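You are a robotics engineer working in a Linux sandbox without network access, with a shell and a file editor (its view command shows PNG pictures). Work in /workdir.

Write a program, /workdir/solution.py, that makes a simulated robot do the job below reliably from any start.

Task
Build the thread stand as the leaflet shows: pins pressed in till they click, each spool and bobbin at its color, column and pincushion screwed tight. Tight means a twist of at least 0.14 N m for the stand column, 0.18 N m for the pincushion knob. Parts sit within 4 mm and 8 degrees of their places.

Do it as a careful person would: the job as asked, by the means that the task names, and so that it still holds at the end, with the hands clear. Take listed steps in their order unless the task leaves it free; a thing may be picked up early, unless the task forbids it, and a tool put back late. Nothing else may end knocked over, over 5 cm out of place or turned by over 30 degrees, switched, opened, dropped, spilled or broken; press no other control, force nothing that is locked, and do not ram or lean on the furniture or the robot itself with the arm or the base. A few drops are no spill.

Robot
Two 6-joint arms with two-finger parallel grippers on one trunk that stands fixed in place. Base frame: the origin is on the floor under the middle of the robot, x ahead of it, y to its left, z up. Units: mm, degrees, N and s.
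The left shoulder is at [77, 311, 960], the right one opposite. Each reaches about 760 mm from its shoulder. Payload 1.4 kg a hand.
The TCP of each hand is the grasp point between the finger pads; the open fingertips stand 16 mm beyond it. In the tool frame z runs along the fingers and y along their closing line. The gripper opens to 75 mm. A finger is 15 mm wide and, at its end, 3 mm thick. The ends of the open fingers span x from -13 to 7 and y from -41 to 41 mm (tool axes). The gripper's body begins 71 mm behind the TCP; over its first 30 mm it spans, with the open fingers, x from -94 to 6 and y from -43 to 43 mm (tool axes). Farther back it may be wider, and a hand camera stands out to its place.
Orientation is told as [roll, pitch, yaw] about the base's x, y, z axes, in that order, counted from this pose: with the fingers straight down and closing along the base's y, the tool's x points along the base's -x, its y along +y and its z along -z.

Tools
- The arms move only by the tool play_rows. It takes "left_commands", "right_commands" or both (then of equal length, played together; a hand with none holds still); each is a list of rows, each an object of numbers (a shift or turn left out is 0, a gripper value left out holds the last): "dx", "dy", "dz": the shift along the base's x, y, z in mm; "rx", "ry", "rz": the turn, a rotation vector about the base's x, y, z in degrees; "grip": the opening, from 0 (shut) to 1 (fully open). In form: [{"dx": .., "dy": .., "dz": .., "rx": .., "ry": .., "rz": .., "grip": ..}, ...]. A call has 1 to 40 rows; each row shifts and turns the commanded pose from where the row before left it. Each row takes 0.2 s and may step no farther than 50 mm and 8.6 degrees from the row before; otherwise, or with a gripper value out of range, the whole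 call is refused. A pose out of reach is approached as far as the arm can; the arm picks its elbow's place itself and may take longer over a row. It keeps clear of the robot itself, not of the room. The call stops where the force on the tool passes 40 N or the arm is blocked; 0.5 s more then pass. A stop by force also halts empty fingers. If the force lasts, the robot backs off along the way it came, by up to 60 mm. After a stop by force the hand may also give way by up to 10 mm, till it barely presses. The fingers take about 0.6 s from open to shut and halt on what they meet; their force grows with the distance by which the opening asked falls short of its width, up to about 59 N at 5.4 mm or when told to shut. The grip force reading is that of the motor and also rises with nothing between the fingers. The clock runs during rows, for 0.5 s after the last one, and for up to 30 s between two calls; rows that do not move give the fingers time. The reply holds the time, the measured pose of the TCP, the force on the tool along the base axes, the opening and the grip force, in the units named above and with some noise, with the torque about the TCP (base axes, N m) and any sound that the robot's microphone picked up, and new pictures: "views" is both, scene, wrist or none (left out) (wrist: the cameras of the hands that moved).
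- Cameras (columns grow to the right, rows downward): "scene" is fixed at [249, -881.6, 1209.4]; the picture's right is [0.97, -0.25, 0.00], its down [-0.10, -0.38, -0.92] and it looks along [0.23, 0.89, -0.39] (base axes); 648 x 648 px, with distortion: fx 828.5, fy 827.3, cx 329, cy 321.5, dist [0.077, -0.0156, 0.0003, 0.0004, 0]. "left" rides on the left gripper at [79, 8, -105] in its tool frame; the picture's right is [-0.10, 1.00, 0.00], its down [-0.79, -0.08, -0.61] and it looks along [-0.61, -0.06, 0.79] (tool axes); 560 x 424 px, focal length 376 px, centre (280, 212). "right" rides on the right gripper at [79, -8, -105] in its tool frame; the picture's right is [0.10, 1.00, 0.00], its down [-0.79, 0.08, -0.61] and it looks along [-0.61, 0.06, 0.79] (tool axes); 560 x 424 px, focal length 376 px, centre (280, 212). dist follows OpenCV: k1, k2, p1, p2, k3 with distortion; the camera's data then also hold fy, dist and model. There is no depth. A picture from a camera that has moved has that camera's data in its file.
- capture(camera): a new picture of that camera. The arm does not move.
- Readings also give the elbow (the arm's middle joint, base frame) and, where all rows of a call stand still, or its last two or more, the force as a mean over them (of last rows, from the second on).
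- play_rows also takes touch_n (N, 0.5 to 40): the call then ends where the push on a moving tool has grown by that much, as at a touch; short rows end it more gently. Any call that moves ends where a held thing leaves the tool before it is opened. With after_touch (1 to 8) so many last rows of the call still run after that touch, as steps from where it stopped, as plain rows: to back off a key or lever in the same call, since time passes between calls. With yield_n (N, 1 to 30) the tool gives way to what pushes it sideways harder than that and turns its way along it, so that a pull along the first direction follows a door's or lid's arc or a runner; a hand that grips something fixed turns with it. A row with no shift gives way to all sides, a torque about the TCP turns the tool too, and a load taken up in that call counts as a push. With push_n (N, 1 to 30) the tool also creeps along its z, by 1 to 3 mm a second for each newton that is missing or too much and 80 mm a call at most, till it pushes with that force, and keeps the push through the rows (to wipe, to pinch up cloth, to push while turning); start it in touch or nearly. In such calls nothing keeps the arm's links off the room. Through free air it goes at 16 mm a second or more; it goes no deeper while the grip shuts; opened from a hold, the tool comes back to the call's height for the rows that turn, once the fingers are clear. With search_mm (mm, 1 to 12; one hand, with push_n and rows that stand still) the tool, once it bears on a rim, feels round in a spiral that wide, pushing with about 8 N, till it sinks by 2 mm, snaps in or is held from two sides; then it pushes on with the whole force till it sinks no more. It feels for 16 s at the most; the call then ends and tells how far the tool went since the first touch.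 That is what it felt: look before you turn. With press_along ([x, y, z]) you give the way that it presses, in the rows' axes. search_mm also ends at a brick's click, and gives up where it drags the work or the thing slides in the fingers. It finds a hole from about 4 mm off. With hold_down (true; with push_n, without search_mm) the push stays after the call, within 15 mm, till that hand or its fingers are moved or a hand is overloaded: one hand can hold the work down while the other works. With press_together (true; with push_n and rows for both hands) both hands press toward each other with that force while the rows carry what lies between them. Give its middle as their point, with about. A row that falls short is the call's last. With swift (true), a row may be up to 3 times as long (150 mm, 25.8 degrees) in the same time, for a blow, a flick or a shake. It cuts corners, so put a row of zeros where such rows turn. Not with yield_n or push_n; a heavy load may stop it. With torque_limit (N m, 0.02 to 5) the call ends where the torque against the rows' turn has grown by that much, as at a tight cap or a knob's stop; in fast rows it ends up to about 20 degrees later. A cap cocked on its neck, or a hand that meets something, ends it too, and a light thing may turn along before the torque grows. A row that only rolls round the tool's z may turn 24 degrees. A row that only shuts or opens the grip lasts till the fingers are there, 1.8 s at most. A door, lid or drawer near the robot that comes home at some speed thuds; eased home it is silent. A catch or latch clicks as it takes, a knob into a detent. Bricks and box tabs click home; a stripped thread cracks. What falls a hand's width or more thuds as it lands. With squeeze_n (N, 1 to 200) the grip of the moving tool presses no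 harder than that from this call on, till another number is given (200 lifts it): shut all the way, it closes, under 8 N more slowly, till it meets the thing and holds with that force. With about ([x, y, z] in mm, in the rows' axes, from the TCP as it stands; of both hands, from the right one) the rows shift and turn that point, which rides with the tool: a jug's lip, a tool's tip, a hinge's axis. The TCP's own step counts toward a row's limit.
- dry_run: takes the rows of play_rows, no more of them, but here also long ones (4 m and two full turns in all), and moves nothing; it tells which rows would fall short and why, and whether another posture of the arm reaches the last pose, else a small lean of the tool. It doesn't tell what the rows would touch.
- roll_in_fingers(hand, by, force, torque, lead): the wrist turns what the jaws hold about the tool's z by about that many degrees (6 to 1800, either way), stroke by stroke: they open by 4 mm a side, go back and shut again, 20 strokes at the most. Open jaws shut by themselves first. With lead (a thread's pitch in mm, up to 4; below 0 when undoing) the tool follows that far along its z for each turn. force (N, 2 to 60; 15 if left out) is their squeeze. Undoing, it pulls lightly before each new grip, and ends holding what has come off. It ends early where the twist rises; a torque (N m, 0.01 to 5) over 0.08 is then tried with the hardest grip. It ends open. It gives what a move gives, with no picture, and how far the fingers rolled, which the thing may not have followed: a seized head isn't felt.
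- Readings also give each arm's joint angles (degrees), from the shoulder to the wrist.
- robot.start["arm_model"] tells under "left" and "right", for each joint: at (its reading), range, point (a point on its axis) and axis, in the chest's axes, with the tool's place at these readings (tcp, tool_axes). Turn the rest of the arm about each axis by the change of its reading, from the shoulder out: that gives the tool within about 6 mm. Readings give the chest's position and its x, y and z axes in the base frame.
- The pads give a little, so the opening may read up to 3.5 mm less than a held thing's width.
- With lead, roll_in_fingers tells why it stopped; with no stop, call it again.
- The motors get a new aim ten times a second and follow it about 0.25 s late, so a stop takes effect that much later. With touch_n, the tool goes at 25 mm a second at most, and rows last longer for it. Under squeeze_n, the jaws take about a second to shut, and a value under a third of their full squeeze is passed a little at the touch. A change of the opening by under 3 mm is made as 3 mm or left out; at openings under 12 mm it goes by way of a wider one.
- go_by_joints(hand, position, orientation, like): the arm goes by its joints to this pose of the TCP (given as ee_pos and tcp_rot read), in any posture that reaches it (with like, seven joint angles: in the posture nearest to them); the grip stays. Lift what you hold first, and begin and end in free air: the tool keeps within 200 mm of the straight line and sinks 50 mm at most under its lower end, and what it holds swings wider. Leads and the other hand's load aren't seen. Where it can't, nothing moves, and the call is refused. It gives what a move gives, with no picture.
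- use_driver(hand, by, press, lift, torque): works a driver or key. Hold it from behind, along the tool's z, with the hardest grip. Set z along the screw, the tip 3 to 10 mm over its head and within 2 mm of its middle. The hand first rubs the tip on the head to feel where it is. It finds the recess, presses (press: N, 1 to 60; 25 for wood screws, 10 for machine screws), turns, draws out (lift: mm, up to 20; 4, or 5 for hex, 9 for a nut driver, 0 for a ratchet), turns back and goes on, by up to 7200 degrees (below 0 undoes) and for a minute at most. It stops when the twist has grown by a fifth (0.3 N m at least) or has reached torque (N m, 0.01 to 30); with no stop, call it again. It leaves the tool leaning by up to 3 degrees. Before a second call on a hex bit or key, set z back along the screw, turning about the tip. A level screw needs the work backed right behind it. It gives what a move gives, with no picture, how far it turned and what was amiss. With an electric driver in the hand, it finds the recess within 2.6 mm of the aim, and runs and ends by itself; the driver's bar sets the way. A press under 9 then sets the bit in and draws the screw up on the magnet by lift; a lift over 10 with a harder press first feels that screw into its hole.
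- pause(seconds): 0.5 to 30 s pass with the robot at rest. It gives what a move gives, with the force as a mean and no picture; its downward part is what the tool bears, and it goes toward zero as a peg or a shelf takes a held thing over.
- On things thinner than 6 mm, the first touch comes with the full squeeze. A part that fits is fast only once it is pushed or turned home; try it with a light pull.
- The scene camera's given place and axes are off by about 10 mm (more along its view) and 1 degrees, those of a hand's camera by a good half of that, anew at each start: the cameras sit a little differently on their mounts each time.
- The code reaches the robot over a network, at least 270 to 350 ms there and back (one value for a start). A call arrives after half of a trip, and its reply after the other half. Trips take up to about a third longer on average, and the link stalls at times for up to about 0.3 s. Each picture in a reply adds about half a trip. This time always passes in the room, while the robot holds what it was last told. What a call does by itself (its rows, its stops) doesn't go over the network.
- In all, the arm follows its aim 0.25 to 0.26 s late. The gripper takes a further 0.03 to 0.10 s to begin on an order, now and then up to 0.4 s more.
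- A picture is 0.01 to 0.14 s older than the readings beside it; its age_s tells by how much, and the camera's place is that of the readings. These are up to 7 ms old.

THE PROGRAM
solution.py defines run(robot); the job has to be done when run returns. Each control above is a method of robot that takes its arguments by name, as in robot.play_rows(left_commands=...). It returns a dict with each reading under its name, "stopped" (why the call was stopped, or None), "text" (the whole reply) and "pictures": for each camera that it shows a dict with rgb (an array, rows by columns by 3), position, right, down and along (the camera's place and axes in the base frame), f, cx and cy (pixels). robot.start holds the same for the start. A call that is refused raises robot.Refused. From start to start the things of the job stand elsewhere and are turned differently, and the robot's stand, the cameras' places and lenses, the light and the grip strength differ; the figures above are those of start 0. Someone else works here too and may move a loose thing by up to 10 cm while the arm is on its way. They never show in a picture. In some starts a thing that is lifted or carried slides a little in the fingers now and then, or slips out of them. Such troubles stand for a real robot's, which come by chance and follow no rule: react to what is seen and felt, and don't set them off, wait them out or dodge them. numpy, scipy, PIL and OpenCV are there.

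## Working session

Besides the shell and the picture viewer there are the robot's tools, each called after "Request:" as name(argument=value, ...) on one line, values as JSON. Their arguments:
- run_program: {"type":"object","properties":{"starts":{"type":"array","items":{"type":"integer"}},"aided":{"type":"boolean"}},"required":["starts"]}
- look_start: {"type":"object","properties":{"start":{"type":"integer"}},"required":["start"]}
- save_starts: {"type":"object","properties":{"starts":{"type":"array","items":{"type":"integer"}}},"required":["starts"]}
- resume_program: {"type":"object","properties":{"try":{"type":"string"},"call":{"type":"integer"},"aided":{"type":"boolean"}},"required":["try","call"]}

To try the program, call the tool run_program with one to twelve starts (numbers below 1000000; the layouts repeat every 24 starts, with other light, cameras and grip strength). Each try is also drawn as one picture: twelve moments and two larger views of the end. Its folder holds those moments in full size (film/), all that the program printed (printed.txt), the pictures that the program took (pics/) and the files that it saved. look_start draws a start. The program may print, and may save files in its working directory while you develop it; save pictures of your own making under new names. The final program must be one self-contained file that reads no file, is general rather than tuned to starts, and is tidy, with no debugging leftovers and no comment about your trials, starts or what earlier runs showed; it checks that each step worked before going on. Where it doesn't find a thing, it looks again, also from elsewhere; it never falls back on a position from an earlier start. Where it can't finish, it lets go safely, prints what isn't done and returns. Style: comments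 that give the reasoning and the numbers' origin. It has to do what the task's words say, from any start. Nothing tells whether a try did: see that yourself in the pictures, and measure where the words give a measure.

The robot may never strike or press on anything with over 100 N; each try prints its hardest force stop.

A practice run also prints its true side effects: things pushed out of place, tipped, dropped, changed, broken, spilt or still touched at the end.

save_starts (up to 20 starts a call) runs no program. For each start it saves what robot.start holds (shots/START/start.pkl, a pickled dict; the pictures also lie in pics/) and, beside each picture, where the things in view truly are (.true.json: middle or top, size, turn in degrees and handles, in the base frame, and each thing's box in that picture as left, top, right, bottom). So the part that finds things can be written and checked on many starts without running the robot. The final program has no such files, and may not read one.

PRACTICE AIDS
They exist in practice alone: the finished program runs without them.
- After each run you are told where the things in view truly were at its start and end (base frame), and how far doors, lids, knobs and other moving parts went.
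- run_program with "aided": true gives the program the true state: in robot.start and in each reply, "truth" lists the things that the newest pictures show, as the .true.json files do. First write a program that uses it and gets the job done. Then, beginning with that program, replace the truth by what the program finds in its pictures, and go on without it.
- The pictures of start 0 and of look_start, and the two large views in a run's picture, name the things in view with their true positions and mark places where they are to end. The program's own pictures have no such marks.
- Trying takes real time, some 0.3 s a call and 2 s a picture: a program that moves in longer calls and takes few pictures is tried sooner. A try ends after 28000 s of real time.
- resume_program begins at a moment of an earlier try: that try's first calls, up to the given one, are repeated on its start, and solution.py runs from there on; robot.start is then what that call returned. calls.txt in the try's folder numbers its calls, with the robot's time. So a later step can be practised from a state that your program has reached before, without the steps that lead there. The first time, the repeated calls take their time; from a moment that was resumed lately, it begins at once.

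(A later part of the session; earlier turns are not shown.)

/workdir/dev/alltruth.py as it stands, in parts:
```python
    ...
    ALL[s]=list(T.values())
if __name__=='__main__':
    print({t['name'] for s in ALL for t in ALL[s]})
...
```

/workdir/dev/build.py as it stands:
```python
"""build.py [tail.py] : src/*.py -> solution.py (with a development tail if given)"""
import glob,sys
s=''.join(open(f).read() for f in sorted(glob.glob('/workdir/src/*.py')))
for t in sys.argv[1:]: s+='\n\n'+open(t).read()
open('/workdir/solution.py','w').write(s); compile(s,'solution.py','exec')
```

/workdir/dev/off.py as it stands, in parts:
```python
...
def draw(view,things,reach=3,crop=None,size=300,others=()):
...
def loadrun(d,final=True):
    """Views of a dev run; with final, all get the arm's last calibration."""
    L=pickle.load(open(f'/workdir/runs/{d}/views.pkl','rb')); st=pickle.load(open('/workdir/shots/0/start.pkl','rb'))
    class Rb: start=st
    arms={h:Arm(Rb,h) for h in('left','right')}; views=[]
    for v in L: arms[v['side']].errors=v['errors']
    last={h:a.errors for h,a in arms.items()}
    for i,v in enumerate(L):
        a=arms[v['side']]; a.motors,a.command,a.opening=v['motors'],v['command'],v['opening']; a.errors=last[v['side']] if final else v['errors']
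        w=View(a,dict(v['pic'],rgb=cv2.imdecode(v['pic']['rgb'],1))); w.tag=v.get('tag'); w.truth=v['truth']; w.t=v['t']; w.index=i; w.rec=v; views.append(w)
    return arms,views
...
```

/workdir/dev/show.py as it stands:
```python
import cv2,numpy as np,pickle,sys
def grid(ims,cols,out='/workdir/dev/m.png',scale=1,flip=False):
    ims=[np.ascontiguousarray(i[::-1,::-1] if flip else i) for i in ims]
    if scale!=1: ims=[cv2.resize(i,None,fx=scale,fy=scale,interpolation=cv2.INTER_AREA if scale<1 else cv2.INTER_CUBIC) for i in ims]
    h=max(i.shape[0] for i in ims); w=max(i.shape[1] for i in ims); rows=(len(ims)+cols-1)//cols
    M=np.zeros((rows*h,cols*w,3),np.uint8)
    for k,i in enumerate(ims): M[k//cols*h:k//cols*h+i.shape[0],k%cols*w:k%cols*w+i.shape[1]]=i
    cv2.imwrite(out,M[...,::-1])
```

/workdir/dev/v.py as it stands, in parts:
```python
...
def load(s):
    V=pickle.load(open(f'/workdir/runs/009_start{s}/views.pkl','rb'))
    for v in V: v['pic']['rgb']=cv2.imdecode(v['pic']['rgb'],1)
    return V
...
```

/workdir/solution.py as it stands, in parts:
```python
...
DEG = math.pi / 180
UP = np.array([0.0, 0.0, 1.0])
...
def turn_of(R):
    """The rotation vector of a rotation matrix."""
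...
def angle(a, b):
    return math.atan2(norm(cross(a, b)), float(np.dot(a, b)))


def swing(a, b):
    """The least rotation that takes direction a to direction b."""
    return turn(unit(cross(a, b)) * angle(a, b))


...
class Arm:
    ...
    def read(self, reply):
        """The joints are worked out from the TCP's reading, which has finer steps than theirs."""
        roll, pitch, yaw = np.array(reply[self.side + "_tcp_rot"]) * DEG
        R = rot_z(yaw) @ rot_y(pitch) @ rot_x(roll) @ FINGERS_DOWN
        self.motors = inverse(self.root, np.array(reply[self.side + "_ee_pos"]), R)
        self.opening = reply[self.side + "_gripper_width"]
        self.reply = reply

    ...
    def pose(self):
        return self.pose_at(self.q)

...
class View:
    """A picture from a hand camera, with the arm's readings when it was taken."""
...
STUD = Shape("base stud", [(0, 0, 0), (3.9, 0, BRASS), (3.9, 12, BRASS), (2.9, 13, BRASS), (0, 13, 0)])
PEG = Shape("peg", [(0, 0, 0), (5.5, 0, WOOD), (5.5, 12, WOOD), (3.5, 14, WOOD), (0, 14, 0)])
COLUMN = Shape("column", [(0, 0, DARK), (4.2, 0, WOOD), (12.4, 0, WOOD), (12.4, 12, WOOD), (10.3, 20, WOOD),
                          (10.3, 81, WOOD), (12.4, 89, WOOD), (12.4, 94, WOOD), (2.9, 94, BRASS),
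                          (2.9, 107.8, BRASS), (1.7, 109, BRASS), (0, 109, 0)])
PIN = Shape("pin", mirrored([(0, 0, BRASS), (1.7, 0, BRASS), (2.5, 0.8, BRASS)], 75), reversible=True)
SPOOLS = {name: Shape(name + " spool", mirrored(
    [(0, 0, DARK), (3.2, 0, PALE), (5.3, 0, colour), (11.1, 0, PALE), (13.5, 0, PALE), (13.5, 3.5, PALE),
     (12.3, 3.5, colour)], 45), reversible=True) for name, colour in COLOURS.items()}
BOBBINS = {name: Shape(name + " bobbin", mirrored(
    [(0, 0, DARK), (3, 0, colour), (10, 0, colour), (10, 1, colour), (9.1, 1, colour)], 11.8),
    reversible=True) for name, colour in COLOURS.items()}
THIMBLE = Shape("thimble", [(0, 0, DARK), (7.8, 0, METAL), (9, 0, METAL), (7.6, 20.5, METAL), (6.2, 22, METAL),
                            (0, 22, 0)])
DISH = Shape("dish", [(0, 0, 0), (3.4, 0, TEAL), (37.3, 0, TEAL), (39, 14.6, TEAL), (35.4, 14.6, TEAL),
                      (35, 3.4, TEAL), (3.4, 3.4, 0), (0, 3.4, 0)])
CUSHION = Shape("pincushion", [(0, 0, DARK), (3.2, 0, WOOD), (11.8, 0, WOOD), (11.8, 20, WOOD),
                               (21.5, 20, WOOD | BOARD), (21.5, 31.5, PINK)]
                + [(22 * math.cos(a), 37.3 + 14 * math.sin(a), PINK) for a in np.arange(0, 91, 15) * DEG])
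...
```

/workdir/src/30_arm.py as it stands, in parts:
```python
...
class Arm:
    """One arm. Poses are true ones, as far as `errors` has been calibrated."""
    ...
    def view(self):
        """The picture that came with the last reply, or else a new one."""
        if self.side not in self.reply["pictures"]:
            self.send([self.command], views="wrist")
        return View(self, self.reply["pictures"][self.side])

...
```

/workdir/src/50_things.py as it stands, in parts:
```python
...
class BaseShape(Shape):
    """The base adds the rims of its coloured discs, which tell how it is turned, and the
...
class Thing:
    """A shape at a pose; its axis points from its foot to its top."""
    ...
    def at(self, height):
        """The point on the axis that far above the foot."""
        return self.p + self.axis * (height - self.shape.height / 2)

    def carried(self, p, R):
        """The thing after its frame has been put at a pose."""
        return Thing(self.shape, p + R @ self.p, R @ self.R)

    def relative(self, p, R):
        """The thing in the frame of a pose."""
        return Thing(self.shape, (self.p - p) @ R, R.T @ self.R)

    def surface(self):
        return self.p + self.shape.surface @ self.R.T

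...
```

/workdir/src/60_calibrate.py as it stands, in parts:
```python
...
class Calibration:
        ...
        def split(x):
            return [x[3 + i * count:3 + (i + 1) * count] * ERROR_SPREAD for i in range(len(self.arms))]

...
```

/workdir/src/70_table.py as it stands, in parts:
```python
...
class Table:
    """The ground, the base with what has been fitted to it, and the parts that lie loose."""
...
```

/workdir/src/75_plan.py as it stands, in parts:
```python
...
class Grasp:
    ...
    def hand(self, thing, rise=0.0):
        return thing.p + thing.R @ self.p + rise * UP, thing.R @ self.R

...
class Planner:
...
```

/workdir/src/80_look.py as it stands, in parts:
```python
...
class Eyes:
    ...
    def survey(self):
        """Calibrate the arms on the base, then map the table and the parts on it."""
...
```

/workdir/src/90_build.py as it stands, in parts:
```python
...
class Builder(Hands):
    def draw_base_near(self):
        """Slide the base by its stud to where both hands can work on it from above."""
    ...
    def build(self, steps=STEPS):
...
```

```bash
cd /workdir && cat > dev/trace.py <<'E'
import sys,pickle,time,traceback
np.set_printoptions(precision=1,suppress=True,linewidth=200)
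class Spy:
    def __init__(s,robot): s.r=robot; s.calls=0; s.pics=0; s.t=robot.start['time_s']; s.start=robot.start; s.Refused=robot.Refused; s.truth={}
    def __getattr__(s,n):
        f=getattr(s.r,n)
        def g(**k):
            r=f(**k); s.calls+=1; s.t=r['time_s']
            if r['pictures']:
                s.pics+=1
                for p in r['pictures'].values(): p['n']=s.pics
            if r['stopped']: say('STOP',r['stopped'])
            if r.get('heard'): say('heard',r['heard'])
            return r
        return g
SPY=None; REC=None
def say(*a): print('%4.0f c%d p%d'%(SPY.t,SPY.calls,SPY.pics),*a)
def rec(*a): pickle.dump(a,REC); REC.flush()
def pack(t): return None if t is None else (t.shape.name,t.p,t.R,[(x.shape.name,x.p) for x in getattr(t.shape,'parts',[])],t.support,t.evidence)
_vi=View.__init__
def _view_init(self,arm,picture):
    _vi(self,arm,picture); self.n=picture.get('n',0); self.truth=arm.reply.get('truth')
    rec('view',self.n,dict(side=arm.side,motors=arm.motors,command=arm.command,opening=arm.opening,errors=arm.errors,t=SPY.t,truth=self.truth,white=arm.white,held=pack(arm.held),pic={k:picture[k] for k in('f','cx','cy')}))
View.__init__=_view_init
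def wrap_(cls,name,after=None,before=None):
    f=getattr(cls,name)
    def g(self,*a,**k):
        c0=time.process_time(); b=before(self,*a,**k) if before else None
        try: r=f(self,*a,**k)
        except Trouble as e: say('!',name,e); raise
        if after: after(self,r,b,time.process_time()-c0,*a,**k)
        return r
    setattr(cls,name,g)
def tl(t): return '%s %s t%.0f s%.2f e%.0f'%(t.shape.name,t.p,angle(t.axis,UP)/DEG,t.support,t.evidence)
TN={'spool':'embroidery spool','bobbin':'bobbin','dish':'notions dish','thimble':'thimble','pin':'spool pin','column':'stand column','pincushion':'pincushion knob'}
def _base(s,r,b,c,view):
    rec('fit',view.n,'base',pack(r)); say('  base',r.p,'d',r.p-b.p,'yaw%+.1f'%(turn_of(r.R@b.R.T)[2]/DEG),'s%.2f e%.0f'%(r.support,r.evidence))
wrap_(Eyes,'sight_base',_base,lambda s,v:s.table.base)
def _held(s,r,b,c,view):
    t=r.carried(*view.tool); t.support,t.evidence=r.support,r.evidence; rec('fit',view.n,'held',pack(t)); say('  held d',r.p-b.p,'turn',turn_of(swing(b.axis,r.axis))/DEG,'s%.2f e%.0f'%(r.support,r.evidence),'SLID' if view.arm.held is not b else '','w',view.arm.opening)
wrap_(Hands,'sight_held',_held,lambda s,v:v.arm.held)
def _insp(s,r,b,c,guess):
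    say('inspect',guess.shape.name,guess.p,'->',tl(r[0]) if r[0] else None,'cpu%.0f'%c)
    for v in r[1]: rec('fit',v.n,'inspect',pack(r[0] or guess))
wrap_(Eyes,'inspect',_insp)
def _refit(s,r,b,c,thing,views):
    if sys._getframe(2).f_code.co_name=='reach': rec('fit',views[-1].n,'reach%d'%len(views),pack(r)); say('  refit',len(views),'d',r.p-thing.p,'s%.2f e%.0f'%(r.support,r.evidence))
wrap_(Eyes,'refit',_refit)
def hl(h): return '%s lean%.0f d%.0f az%.0f c%.1f'%(h.arm.side,h.grasp.lean/DEG,h.grasp.pad[2],math.atan2(*-h.grasp.hand(h.thing)[1][1::-1,0])/DEG,h.cost)
wrap_(Planner,'route',lambda s,r,b,c,*a:say('route',hl(r[0]),'->',hl(r[1]),r[1].thing.p,'t%.0f'%(angle(r[1].thing.axis,UP)/DEG),'SEAT' if r[2] else 'REST','cpu%.0f'%c))
wrap_(Arm,'settle',lambda s,r,b,c,*a,**k:k.get('tries')!=0 and say('  settle %.1f in %d'%(r,SPY.calls-b)),lambda *a,**k:SPY.calls)
def ft(a): return 'F %s'%np.array(a.reply[a.side+'_contact_force'])
wrap_(Arm,'sink',lambda s,r,b,c,way,force:say('  sink %.1f:'%way,s.pose()[0]-b[0],'in',SPY.calls-b[1],ft(s)),lambda s,*a:(s.pose()[0],SPY.calls))
wrap_(Hands,'close',lambda s,r,b,c,arm,g,sh:say('  close',arm.opening,arm.reply[arm.side+'_grasp_force']))
wrap_(Hands,'put',lambda s,r,b,c,h:say('put',tl(s.table.loose[-1])))
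wrap_(Hands,'recover',lambda s,r,b,c:say('recovered'))
wrap_(Builder,'insert',lambda s,r,b,c,h,seat:say('inserted',seat.shape.name,'left %.1f of %.1f'%(r[1],seat.entry-seat.foot)))
wrap_(Builder,'press',lambda s,r,b,c,arm,*a,**k:say('press',r,SPY.calls-b,ft(arm)),lambda *a,**k:SPY.calls)
wrap_(Builder,'height_over',lambda s,r,b,c,seat,v:say('height',seat.shape.name,None if r is None else '%.1f'%r))
wrap_(Builder,'swing_round',lambda s,r,b,c,arm,pose,ax,an,push=0,**k:push and say('  swing %.0f push %d twist %.2f'%(an[-1]/DEG,push,r),ft(arm)))
wrap_(Planner,'stroke',lambda s,r,b,c,*a:say('stroke',r[0] and hl(r[0]),'%.0f'%(r[1]/DEG)))
def _surv(s,r,b,c):
    say('survey cpu%.0f'%c,'base',s.table.base.p,'front',MAP_X[s.table.top].min(),'; '.join('%s %s t%.0f s%.2f'%(t.shape.name,t.p[:2].astype(int),angle(t.axis,UP)/DEG,t.support) for t in s.table.loose if t.support<.5 or angle(t.axis,UP)>.2))
wrap_(Eyes,'survey',_surv)
wrap_(Calibration,'solve',lambda s,r,b,c:say('calib %.2f'%r,len(s.sightings)))
def state(s,*a):
    say('=====',*[x[0].shape.name for x in a]); tb=s.table
    rec('state',SPY.calls,dict(arms=[(a.errors,a.command,a.lead,a.white) for a in s.arms],base=pack(tb.base),loose=[pack(t) for t in tb.loose]))
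    pickle.dump({k:v for k,v in tb.__dict__.items() if k not in('base','loose')},open('maps.pkl','wb'))
wrap_(Builder,'fit_one',None,state); wrap_(Builder,'draw_base_near',None,state)
def records(d):
    f=open(f'/workdir/runs/{d}/rec.pkl','rb'); o=[]
    while True:
        try: o.append(pickle.load(f))
        except EOFError: return o
ALLSHAPES={s.name:s for s in [STUD,PEG,COLUMN,PIN,THIMBLE,DISH,CUSHION,*SPOOLS.values(),*BOBBINS.values()]}
def unpack(k):
    t=Thing(BaseShape([Thing(ALLSHAPES[n],p,np.eye(3)) for n,p in k[3]]) if k[0]=='base' else ALLSHAPES[k[0]],k[1],k[2]); t.support,t.evidence=k[4:]; return t
def resumed(robot,d,call):
    S=[r[2] for r in records(d) if r[0]=='state' and r[1]==call][-1]; b=Builder(robot)
    for a,v in zip(b.arms,S['arms']): a.errors,a.command,a.lead,a.white=v
    tb=b.table=Table.__new__(Table); tb.__dict__.update(pickle.load(open(f'/workdir/runs/{d}/maps.pkl','rb')))
    tb.base,tb.loose=unpack(S['base']),[unpack(k) for k in S['loose']]; b.planner=Planner(b.arms,tb); return b
def dev(f):
    def run(robot):
        global SPY,REC
        SPY=Spy(robot); REC=open('rec.pkl','wb'); sys.stdout=open('out.txt','w',buffering=1); t0=time.time()
        try: f(SPY)
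        except Exception: traceback.print_exc(file=sys.stdout)
        finally: say('END real %.0f cpu %.0f'%(time.time()-t0,time.process_time())); sys.stdout=sys.__stdout__
    return run
run=dev(run)
E
python - <<'E'
f='/workdir/src/50_things.py'; s=open(f).read()
s=s.replace('''        """The thing in the frame of a pose."""
        return Thing(self.shape, (self.p - p) @ R, R.T @ self.R)
''','''        """The thing in the frame of a pose."""
        thing = copy.copy(self)
        thing.p, thing.R = (self.p - p) @ R, R.T @ self.R
        return thing
''')
open(f,'w').write(s)
E
cat > dev/y1.py <<'E'
@dev
def run(robot):
    b=Builder(robot); b.survey(); b.draw_base_near(); b.build([STEPS[0],STEPS[1][:2],STEPS[2],STEPS[7],STEPS[-3],STEPS[-2],STEPS[-1]])
E
python dev/build.py dev/trace.py dev/y1.py && python -m pyflakes solution.py 2>&1 | head
```

```text
python3.13: No module named pyflakes
```

Request:
run_program(starts=[3,1], aided=true)

```text
start 3: the program ran to its end; ended at 187 s after 49 calls; force stops 0; side effects: none; picture: runs/029_start3/film.png
truly, at the start (base frame, mm): thread stand base middle [535.0, 5.0, 767.0], turned -95.0 degrees; embroidery spool middle [480.0, 296.0, 780.0], turned 86.0 degrees; bobbin middle [356.0, 244.0, 764.0], turned 86.0 degrees; embroidery spool middle [412.0, 180.0, 780.0], turned 86.0 degrees; bobbin middle [420.0, 300.0, 764.0], turned 86.0 degrees; embroidery spool middle [472.0, 176.0, 780.0], turned 86.0 degrees; bobbin middle [382.0, 341.0, 764.0], turned 7.0 degrees; embroidery spool middle [549.0, 338.0, 772.0], turned 16.0 degrees; bobbin middle [360.0, 304.0, 764.0], turned 86.0 degrees; embroidery spool middle [476.0, 236.0, 780.0], turned 86.0 degrees; bobbin middle [352.0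, 184.0, 764.0], turned 86.0 degrees; notions dish middle [330.0, -185.0, 765.0], turned 4.0 degrees; thimble middle [455.0, -279.0, 769.0], turned -140.0 degrees; spool pin middle [489.0, -169.0, 799.0], turned 89.0 degrees; spool pin middle [488.0, -206.0, 799.0], turned 89.0 degrees; spool pin middle [487.0, -243.0, 799.0], turned 89.0 degrees
truly, at the end (base frame, mm): thread stand base middle [377.0, 1.0, 767.0], turned -63.0 degrees; embroidery spool middle [480.0, 296.0, 780.0], turned 86.0 degrees; bobbin middle [356.0, 244.0, 764.0], turned 86.0 degrees; embroidery spool middle [412.0, 180.0, 780.0], turned 86.0 degrees; bobbin middle [420.0, 300.0, 764.0], turned 86.0 degrees; embroidery spool middle [472.0, 176.0, 780.0], turned 86.0 degrees; bobbin middle [382.0, 341.0, 764.0], turned 7.0 degrees; bobbin middle [360.0, 304.0, 764.0], turned 86.0 degrees; embroidery spool middle [476.0, 236.0, 780.0], turned 86.0 degrees; bobbin middle [352.0, 184.0, 764.0], turned 86.0 degrees; notions dish middle [330.0, -185.0, 765.0], turned 4.0 degrees; thimble middle [455.0, -279.0, 769.0], turned -140.0 degrees; spool pin middle [489.0, -169.0, 799.0], turned 89.0 degrees; spool pin middle [488.0, -206.0, 799.0], turned 89.0 degrees; spool pin middle [487.0, -243.0, 799.0], turned 89.0 degrees; spool pin middle [486.0, -280.0, 799.0], turned 89.0 degrees

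start 1: the program ran to its end; ended at 187 s after 51 calls; force stops 0; side effects: none; picture: runs/029_start1/film.png
truly, at the start (base frame, mm): thread stand base middle [490.0, 71.0, 767.0], turned 91.0 degrees; embroidery spool middle [576.0, 344.0, 780.0], turned -72.0 degrees; bobbin middle [430.0, 290.0, 764.0], turned 90.0 degrees; embroidery spool middle [490.0, 230.0, 780.0], turned 90.0 degrees; bobbin middle [492.0, 309.0, 764.0], turned 75.0 degrees; embroidery spool middle [550.0, 230.0, 780.0], turned 90.0 degrees; bobbin middle [479.0, 457.0, 756.0], turned -75.0 degrees; embroidery spool middle [579.0, 399.0, 780.0], turned 58.0 degrees; bobbin middle [440.0, 383.0, 764.0], turned 170.0 degrees; embroidery spool middle [550.0, 290.0, 780.0], turned 90.0 degrees; bobbin middle [444.0, 242.0, 764.0], turned -64.0 degrees; notions dish middle [375.0, -133.0, 765.0], turned -71.0 degrees; thimble middle [418.0, -293.0, 769.0], turned 155.0 degrees; spool pin middle [514.0, -120.0, 799.0], turned 98.0 degrees; spool pin middle [519.0, -157.0, 799.0], turned 98.0 degrees; spool pin middle [525.0, -194.0, 799.0], turned 98.0 degrees
truly, at the end (base frame, mm): thread stand base middle [419.0, 41.0, 767.0], turned 103.0 degrees; embroidery spool middle [576.0, 344.0, 780.0], turned -72.0 degrees; bobbin middle [430.0, 290.0, 764.0], turned 90.0 degrees; embroidery spool middle [490.0, 230.0, 780.0], turned 90.0 degrees; bobbin middle [492.0, 309.0, 764.0], turned 75.0 degrees; embroidery spool middle [550.0, 230.0, 780.0], turned 90.0 degrees; bobbin middle [479.0, 457.0, 756.0], turned -75.0 degrees; embroidery spool middle [579.0, 399.0, 780.0], turned 58.0 degrees; bobbin middle [440.0, 383.0, 764.0], turned 170.0 degrees;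 embroidery spool middle [550.0, 290.0, 780.0], turned 90.0 degrees; bobbin middle [444.0, 242.0, 764.0], turned -64.0 degrees; notions dish middle [375.0, -133.0, 765.0], turned -71.0 degrees; thimble middle [418.0, -293.0, 769.0], turned 155.0 degrees; spool pin middle [514.0, -120.0, 799.0], turned 98.0 degrees; spool pin middle [519.0, -157.0, 799.0], turned 98.0 degrees; spool pin middle [525.0, -194.0, 799.0], turned 98.0 degrees
```

```bash
cd /workdir && cat runs/029_start3/out.txt; tail -12 runs/029_start1/out.txt; ls runs/029_start3/pics | tail -2
```

```text
  64 c21 p16 calib 0.26 0
  64 c21 p16 calib 0.29 5
  91 c28 p22 calib 0.46 11
 120 c35 p28 calib 0.62 17
 120 c35 p28 survey cpu24 base [536.9   9.7 760. ] front 259.0 yellow spool [411 184] t0 s0.47; thimble [ 460 -276] t3 s0.48
 120 c35 p28 =====
 151 c37 p29   base [536.8   9.8 760.1] d [-0.1  0.   0.1] yaw-0.1 s0.88 e215
 154 c39 p30   base [536.2  10.3 760.4] d [-0.5  0.5  0.4] yaw-0.1 s0.89 e148
 157 c40 p30   settle 1.0 in 0
 159 c41 p30   close 6.6 50.5
 172 c46 p32   base [377.9   4.9 759.8] d [ 2.2 -0.3 -0.2] yaw+32.3 s0.89 e191
 172 c46 p32 ===== column
Traceback (most recent call last):
  File "solution.py", line 2199, in run
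    try: f(SPY)
         ~^^^^^
  File "solution.py", line 2208, in run
    b=Builder(robot); b.survey(); b.draw_base_near(); b.build([STEPS[0],STEPS[1][:2],STEPS[2],STEPS[7],STEPS[-3],STEPS[-2],STEPS[-1]])
                                                      ~~~~~~~^^^^^^^^^^^^^^^^^^^^^^^^^^^^^^^^^^^^^^^^^^^^^^^^^^^^^^^^^^^^^^^^^^^^^^^^^
  File "solution.py", line 2095, in build
    if seat := self.fit_one(seats):
               ~~~~~~~~~~~~^^^^^^^
  File "solution.py", line 2140, in g
    try: r=f(self,*a,**k)
           ~^^^^^^^^^^^^^
  File "solution.py", line 2077, in fit_one
    thing, views = self.find(seats[0].shape)
                   ~~~~~~~~~^^^^^^^^^^^^^^^^
  File "solution.py", line 1733, in find
    thing, views = self.inspect(guess)
                   ~~~~~~~~~~~~^^^^^^^
  File "solution.py", line 2140, in g
    try: r=f(self,*a,**k)
           ~^^^^^^^^^^^^^
  File "solution.py", line 1706, in inspect
    thing = table.recognise(shape, {tilt for tilts, *_ in SIGNS[shape] for tilt in tilts}, guess.p, views)
  File "solution.py", line 1198, in recognise
    for tilt in np.array(tilts) * DEG:
                ~~~~~~~~~~~~~~~~^~~~~
TypeError: unsupported operand type(s) for *: 'set' and 'float'
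 186 c49 p34 END real 164 cpu 26
    thing, views = self.inspect(guess)
                   ~~~~~~~~~~~~^^^^^^^
  File "solution.py", line 2140, in g
    try: r=f(self,*a,**k)
           ~^^^^^^^^^^^^^
  File "solution.py", line 1706, in inspect
    thing = table.recognise(shape, {tilt for tilts, *_ in SIGNS[shape] for tilt in tilts}, guess.p, views)
  File "solution.py", line 1198, in recognise
    for tilt in np.array(tilts) * DEG:
                ~~~~~~~~~~~~~~~~^~~~~
TypeError: unsupported operand type(s) for *: 'set' and 'float'
 187 c51 p34 END real 161 cpu 26
070_right.json
070_right.png
```

```bash
cd /workdir && ls runs/029_start3/pics/*.png | xargs -n1 basename | tr '\n' ' '; sed -i 's/for tilt in np.array(tilts) \* DEG:/for tilt in np.array(sorted(tilts)) * DEG:/' src/70_table.py
cat > dev/y2.py <<'E'
@dev
def run(robot):
    b=resumed(robot,'029_start3',46); b.build([STEPS[0],STEPS[1][:2],STEPS[2],STEPS[7],STEPS[-3],STEPS[-2],STEPS[-1]])
E
python dev/build.py dev/trace.py dev/y1.py
```

```text
000_left.png 000_right.png 000_scene.png 005_left.png 006_left.png 008_left.png 009_left.png 011_left.png 012_left.png 014_left.png 015_left.png 019_right.png 021_right.png 022_right.png 024_right.png 025_right.png 027_right.png 028_right.png 030_right.png 033_left.png 034_left.png 036_left.png 037_left.png 039_left.png 040_left.png 044_right.png 045_right.png 047_right.png 048_right.png 050_right.png 051_right.png 055_left.png 057_left.png 065_left.png 066_left.png 069_right.png 070_right.png 
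```

Request:
run_program(starts=[3])

```text
start 3: the program ran to its end; ended at 580 s after 249 calls; force stops 0; side effects: stand pin1 is still touched; picture: runs/030_start3/film.png
truly, at the start (base frame, mm): thread stand base middle [535.0, 5.0, 767.0], turned -95.0 degrees; embroidery spool middle [480.0, 296.0, 780.0], turned 86.0 degrees; bobbin middle [356.0, 244.0, 764.0], turned 86.0 degrees; embroidery spool middle [412.0, 180.0, 780.0], turned 86.0 degrees; bobbin middle [420.0, 300.0, 764.0], turned 86.0 degrees; embroidery spool middle [472.0, 176.0, 780.0], turned 86.0 degrees; bobbin middle [382.0, 341.0, 764.0], turned 7.0 degrees; embroidery spool middle [549.0, 338.0, 772.0], turned 16.0 degrees; bobbin middle [360.0, 304.0, 764.0], turned 86.0 degrees; embroidery spool middle [476.0, 236.0, 780.0], turned 86.0 degrees; bobbin middle [352.0, 184.0, 764.0], turned 86.0 degrees; notions dish middle [330.0, -185.0, 765.0], turned 4.0 degrees; thimble middle [455.0, -279.0, 769.0], turned -140.0 degrees; spool pin middle [489.0, -169.0, 799.0], turned 89.0 degrees; spool pin middle [488.0, -206.0, 799.0], turned 89.0 degrees; spool pin middle [487.0, -243.0, 799.0], turned 89.0 degrees
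truly, at the end (base frame, mm): thread stand base middle [380.0, 19.0, 767.0], turned -88.0 degrees; embroidery spool middle [480.0, 296.0, 780.0], turned 86.0 degrees; bobbin middle [356.0, 244.0, 764.0], turned 86.0 degrees; embroidery spool middle [412.0, 180.0, 780.0], turned 86.0 degrees; bobbin middle [420.0, 300.0, 764.0], turned 86.0 degrees; embroidery spool middle [472.0, 176.0, 780.0], turned 86.0 degrees; bobbin middle [382.0, 341.0, 764.0], turned 7.0 degrees; embroidery spool middle [549.0, 338.0, 772.0], turned 16.0 degrees; bobbin middle [360.0, 304.0, 764.0], turned 86.0 degrees; embroidery spool middle [476.0, 236.0, 780.0], turned 86.0 degrees; bobbin middle [352.0, 184.0, 764.0], turned 86.0 degrees; notions dish middle [330.0, -185.0, 765.0], turned 4.0 degrees; thimble middle [455.0, -279.0, 769.0], turned -140.0 degrees; spool pin middle [351.0, 67.0, 806.0], turned 122.0 degrees; spool pin middle [488.0, -206.0, 799.0], turned 89.0 degrees; spool pin middle [487.0, -243.0, 799.0], turned 89.0 degrees
```

```bash
cd /workdir && tail -n +12 runs/030_start3/out.txt | grep -v "swing .* push 4" | cut -c1-170 | awk 'NR<42 || NR>88'; grep "swing" runs/030_start3/out.txt | awk '{printf "%s ",$9}'
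```

```text
 186 c52 p32 ===== column
 200 c55 p34 inspect column [ 414.2 -334.5  811.5] -> column [ 412.  -334.3  813.5] t0 s0.62 e128 cpu1
 200 c55 p34 route right lean18 d0 az-6 c0.0 -> right lean18 d0 az44 c0.0 [378.8   6.  824.5] t0 SEAT cpu1
 206 c57 p35   refit 1 d [0.3 0.1 0.1] s0.74 e88
 206 c57 p35   refit 3 d [0.1 0.1 0. ] s0.64 e212
 208 c58 p36   refit 1 d [-0.1 -0.3 -0. ] s0.76 e95
 208 c58 p36   refit 4 d [ 0.  -0.1 -0.1] s0.65 e297
 210 c59 p36   settle 0.7 in 0
 211 c60 p36   close 22.6 50.1
 214 c61 p37   held d [ 0.   0.1 -0.1] turn [-0.4 -0.   0.1] s0.72 e66  w 22.6
 218 c62 p38   base [377.9   6.4 760.4] d [-0.8  0.4  0.4] yaw-0.0 s0.92 e115
 218 c62 p38   held d [ 0.1  0.  -0.3] turn [-0.3 -0.   0.1] s0.67 e61  w 22.6
 218 c62 p38   base [377.9   6.4 760.4] d [ 0.  -0.   0.4] yaw-0.0 s0.92 e115
 220 c63 p39   held d [ 0.1 -0.  -0.3] turn [-0.4 -0.1  0.1] s0.71 e65  w 22.6
 220 c63 p39   base [377.7   5.9 760.4] d [-0.2 -0.4  0.4] yaw+0.1 s0.95 e116
 227 c68 p39   settle 0.4 in 5
 228 c69 p40   held d [ 0.1 -0.  -0.3] turn [-0.3 -0.2  0.1] s0.69 e63  w 22.6
 228 c69 p40   base [378.3   6.1 760.9] d [0.5 0.2 0.9] yaw+0.0 s0.95 e117
 231 c71 p40   sink 8.5: [-1.7 -1.2 -7.9] in 2 F [-0.7 -1.  -0.6]
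 232 c72 p41   held d [-0.4 -0.1 -0.2] turn [-0.2 -0.9  0. ] s0.72 e66  w 22.6
 232 c72 p41   base [378.1   6.2 760.6] d [-0.2  0.1  0.6] yaw-0.0 s0.97 e124
 232 c72 p41 inserted column left 9.3 of 13.0
 236 c74 p41   sink 9.3: [ 0.1 -0.3 -2. ] in 2 F [-2.  -3.8  2.1]
 241 c77 p42   base [377.9   5.6 760.5] d [-0.2 -0.6  0.5] yaw-0.0 s0.75 e141
 241 c77 p42 height column 7.4
 241 c77 p42 stroke left lean6 d0 az23 c-2.1 132
 241 c77 p42 stroke right lean6 d0 az110 c-2.1 132
 254 c80 p43   base [377.1   6.4 760.2] d [-0.8  0.8  0.2] yaw-0.2 s0.76 e151
 254 c80 p43 height column 6.9
 261 c85 p43   settle 1.3 in 4
 263 c86 p43   close 22.2 49.8
 278 c92 p44   base [377.6   6.6 760.3] d [0.6 0.2 0.3] yaw+0.1 s0.77 e168
 278 c92 p44 height column 6.7
 282 c95 p44   settle 1.1 in 2
 283 c96 p44   close 22.2 50.0
 299 c102 p45   base [377.8   7.4 760.4] d [0.2 0.8 0.4] yaw-0.6 s0.75 e161
 299 c102 p45 height column 6.4
 305 c107 p45   settle 0.8 in 4
 307 c108 p45   close 22.2 50.0
 322 c114 p46   base [378.1   7.9 760.6] d [0.3 0.5 0.6] yaw+0.2 s0.77 e163
 322 c114 p46 height column 5.8
 566 c240 p62   held d [ 0.1 -0.1  0.3] turn [ 0.2  0.4 -0.1] s0.64 e27  w 3.5
 566 c240 p62   base [381.   21.8 760.7] d [-0.5 -0.3  0.7] yaw+0.0 s0.75 e145
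 569 c242 p62   settle 0.4 in 2
 570 c243 p63   held d [-0.1 -0.1  0.5] turn [ 0.5 -0.1 -0.1] s0.63 e27  w 3.5
 570 c243 p63   base [381.1  21.6 760.8] d [ 0.1 -0.2  0.8] yaw-0.0 s0.74 e142
 579 c248 p63   sink 8.7: [-0.1 -0.6 -8.5] in 5 F [-4.3 -3.9  3. ]
 580 c249 p64   held d [-6.6  1.3 11.7] turn [ -2.6 -23.6   0.8] s0.86 e39 SLID w 3.5
 580 c249 p64   base [381.1  21.7 760.3] d [0.1 0.1 0.3] yaw+0.0 s0.73 e146
 580 c249 p64 inserted pin left -2.8 of 10.1
Traceback (most recent call last):
  File "solution.py", line 2199, in run
    try: f(SPY)
         ~^^^^^
  File "solution.py", line 2208, in run
    b=Builder(robot); b.survey(); b.draw_base_near(); b.build([STEPS[0],STEPS[1][:2],STEPS[2],STEPS[7],STEPS[-3],STEPS[-2],STEPS[-1]])
                                                      ~~~~~~~^^^^^^^^^^^^^^^^^^^^^^^^^^^^^^^^^^^^^^^^^^^^^^^^^^^^^^^^^^^^^^^^^^^^^^^^^
  File "solution.py", line 2095, in build
    if seat := self.fit_one(seats):
               ~~~~~~~~~~~~^^^^^^^
  File "solution.py", line 2140, in g
    try: r=f(self,*a,**k)
           ~^^^^^^^^^^^^^
  File "solution.py", line 2083, in fit_one
    self.mount(put, seat)
    ~~~~~~~~~~^^^^^^^^^^^
  File "solution.py", line 1996, in mount
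    self.press(arm, p, R)
    ~~~~~~~~~~^^^^^^^^^^^
  File "solution.py", line 2140, in g
    try: r=f(self,*a,**k)
           ~^^^^^^^^^^^^^
  File "solution.py", line 1987, in press
    arm.follow([q + arm.press_lead(q, -force * UP)], free=False)
                    ~~~~~~~~~~~~~~^^^^^^^^^^^^^^^^
  File "solution.py", line 384, in press_lead
    return jacobian(q)[:3].T @ force / STIFFNESS
           ~~~~~~~~^^^
  File "solution.py", line 152, in jacobian
    p, R = forward(np.zeros(3), q)
           ~~~~~~~^^^^^^^^^^^^^^^^
  File "solution.py", line 120, in forward
    yaw = rot_z(q[0])
                ~^^^
TypeError: 'NoneType' object is not subscriptable
 580 c249 p64 END real 590 cpu 38
0.06 0.06 0.11 0.07 0.07 0.05 0.07 0.07 0.07 0.12 0.08 0.06 0.06 0.07 0.08 0.05 0.06 0.07 0.08 0.07 0.07 0.02 0.12 0.07 0.07 0.04 0.08 0.05 0.10 0.07 0.08 0.10 0.08 0.07 0.16 0.21 0.27 0.30 0.31 0.47 
```

```bash
cd /workdir && awk '$1>=478 && $1<=566' runs/030_start3/out.txt | cut -c1-170
cat > dev/ov.py <<'E'
"""ov.py run 'ids' [cols size crop_mm]: logged views with the fits that were made in them"""
from off import *
def records(d):
    f=open(f'/workdir/runs/{d}/rec.pkl','rb'); o=[]
    while True:
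        try: o.append(pickle.load(f))
        except EOFError: return o
ALLSHAPES={s.name:s for s in [STUD,PEG,COLUMN,PIN,THIMBLE,DISH,CUSHION,*SPOOLS.values(),*BOBBINS.values()]}
def unpack(k):
    if k is None: return None
    t=Thing(BaseShape([Thing(ALLSHAPES[n],p,np.eye(3)) for n,p in k[3]]) if k[0]=='base' else ALLSHAPES[k[0]],k[1],k[2]); t.support,t.evidence=k[4:]; return t
class Run:
    def __init__(s,d):
        s.d=glob.glob(f'/workdir/runs/{d}')[0].split('/')[-1]; s.R=records(s.d); s.files=sorted(glob.glob(f'/workdir/runs/{s.d}/pics/*.png'),key=lambda f:int(f.split('/')[-1].split('_')[0]))[3:]
        s.V={r[1]:r[2] for r in s.R if r[0]=='view'}
        class Rb: start=pickle.load(open('/workdir/shots/0/start.pkl','rb'))
        s.arms={h:Arm(Rb,h) for h in('left','right')}
        for v in s.V.values(): s.arms[v['side']].errors=v['errors']
    def view(s,n):
        v=s.V[n]; a=s.arms[v['side']]; a.motors,a.command,a.opening,a.white=v['motors'],v['command'],v['opening'],v['white']; a.held=unpack(v['held'])
        w=View(a,dict(v['pic'],rgb=cv2.imread(s.files[n-1])[...,::-1].copy())); w.n=n; w.t=v['t']; w.truth=v['truth']; w.held=a.held; return w
    def fits(s,n): return {r[2]:unpack(r[3]) for r in s.R if r[0]=='fit' and r[1]==n}
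    def table(s,call=None):
        S=[r[2] for r in s.R if r[0]=='state' and (call is None or r[1]<=call)][-1]; tb=Table.__new__(Table); tb.__dict__.update(pickle.load(open(f'/workdir/runs/{s.d}/maps.pkl','rb')))
        tb.base,tb.loose=unpack(S['base']),[unpack(k) for k in S['loose']]; return tb
    def pic(s,n,size=400,crop=None):
        w=s.view(n); F=s.fits(n); T=list(F.values()); main=[t for k,t in F.items() if k!='base']
        c=(main[0].p if main else w.tool[0],crop) if crop else None
        if crop and 'held' in F: c=(F['held'].at(5),crop)
        im=draw(w,T,crop=c,size=size,others=main)[::-1,::-1].copy()
        if not crop: im=cv2.resize(im,(size,size*424//560),interpolation=cv2.INTER_AREA)
        cv2.putText(im,f"{s.d[:3]}/{s.d.split('start')[1]} p{n} t{w.t:.0f}",(4,16),0,.5,(255,0,255),1); return im
if __name__=='__main__':
    A=sys.argv[1:]+[None]*3; r=Run(A[0]); grid([r.pic(n,int(A[3] or 400),A[4] and float(A[4])) for n in eval(A[1])],int(A[2] or 4))
E
cd dev && python ov.py 030_start3 '[60,61,63,64]' 4 380 55
```

```text
 478 c198 p52   swing -88 push 4 twist 0.10 F [ 2.4 -3.9  3.5]
 481 c199 p52   swing -132 push 4 twist 0.07 F [ 1.4 -4.2  3.6]
 488 c202 p53   base [378.4  12.2 760.6] d [-0.4  1.2  0.6] yaw-1.4 s0.79 e159
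 488 c202 p53 height column 0.9
 496 c208 p53   settle 1.5 in 5
 497 c209 p53   close 21.8 50.6
 499 c210 p53   swing -22 push 4 twist 0.08 F [-4.4  2.   4.2]
 501 c211 p53   swing -44 push 4 twist 0.10 F [-2.9  0.8  2.3]
 503 c212 p53   swing -66 push 4 twist 0.08 F [-3.4  0.6  3. ]
 505 c213 p53   swing -88 push 4 twist 0.07 F [ 2.5 -3.9  2.9]
 506 c214 p53   swing -110 push 4 twist 0.16 F [ 2.7 -2.6  2.4]
 508 c215 p53   swing -132 push 4 twist 0.21 F [ 4.  -1.9  2.3]
 510 c216 p53   swing -132 push 12 twist 0.27 F [ 3.2 -1.5  8.5]
 512 c217 p53   swing -135 push 12 twist 0.30 F [ 1.8 -1.4  8.7]
 513 c218 p53   swing -138 push 12 twist 0.31 F [1.2 0.6 8.7]
 515 c219 p53   swing -141 push 12 twist 0.47 F [ 4.  -2.   8.6]
 520 c222 p54 ===== pin
 535 c225 p56 inspect pin [ 492.2 -164.9  798. ] -> pin [ 491.6 -165.8  798.7] t0 s0.72 e117 cpu1
 535 c225 p56 route right lean18 d0 az5 c0.0 -> right lean18 d0 az52 c0.0 [332.9  47.1 798. ] t0 SEAT cpu2
 541 c227 p57   refit 1 d [-0.2  0.4 -0.1] s0.75 e61
 541 c227 p57   refit 3 d [-0.   0.3 -0.3] s0.67 e164
 544 c228 p58   refit 1 d [ 0.5  0.4 -0.5] s0.76 e62
 544 c228 p58   refit 4 d [-0.   0.1 -0.2] s0.68 e220
 553 c235 p58   settle 1.2 in 6
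 554 c236 p58   close 3.5 49.9
 556 c237 p59   held d [ 0.  -0.   0.2] turn [ 0.2  0.1 -0.1] s0.94 e40  w 3.5
 561 c238 p60   base [381.   22.  760.7] d [2.6 9.7 0.7] yaw-20.3 s0.81 e183
 564 c239 p61   held d [ 0.  -0.1  0.2] turn [ 0.2  0.1 -0.1] s0.86 e36  w 3.5
 564 c239 p61   base [381.5  22.1 760.9] d [0.5 0.2 0.9] yaw+0.1 s0.75 e147
 566 c240 p62   held d [ 0.1 -0.1  0.3] turn [ 0.2  0.4 -0.1] s0.64 e27  w 3.5
 566 c240 p62   base [381.   21.8 760.7] d [-0.5 -0.3  0.7] yaw+0.0 s0.75 e145
```

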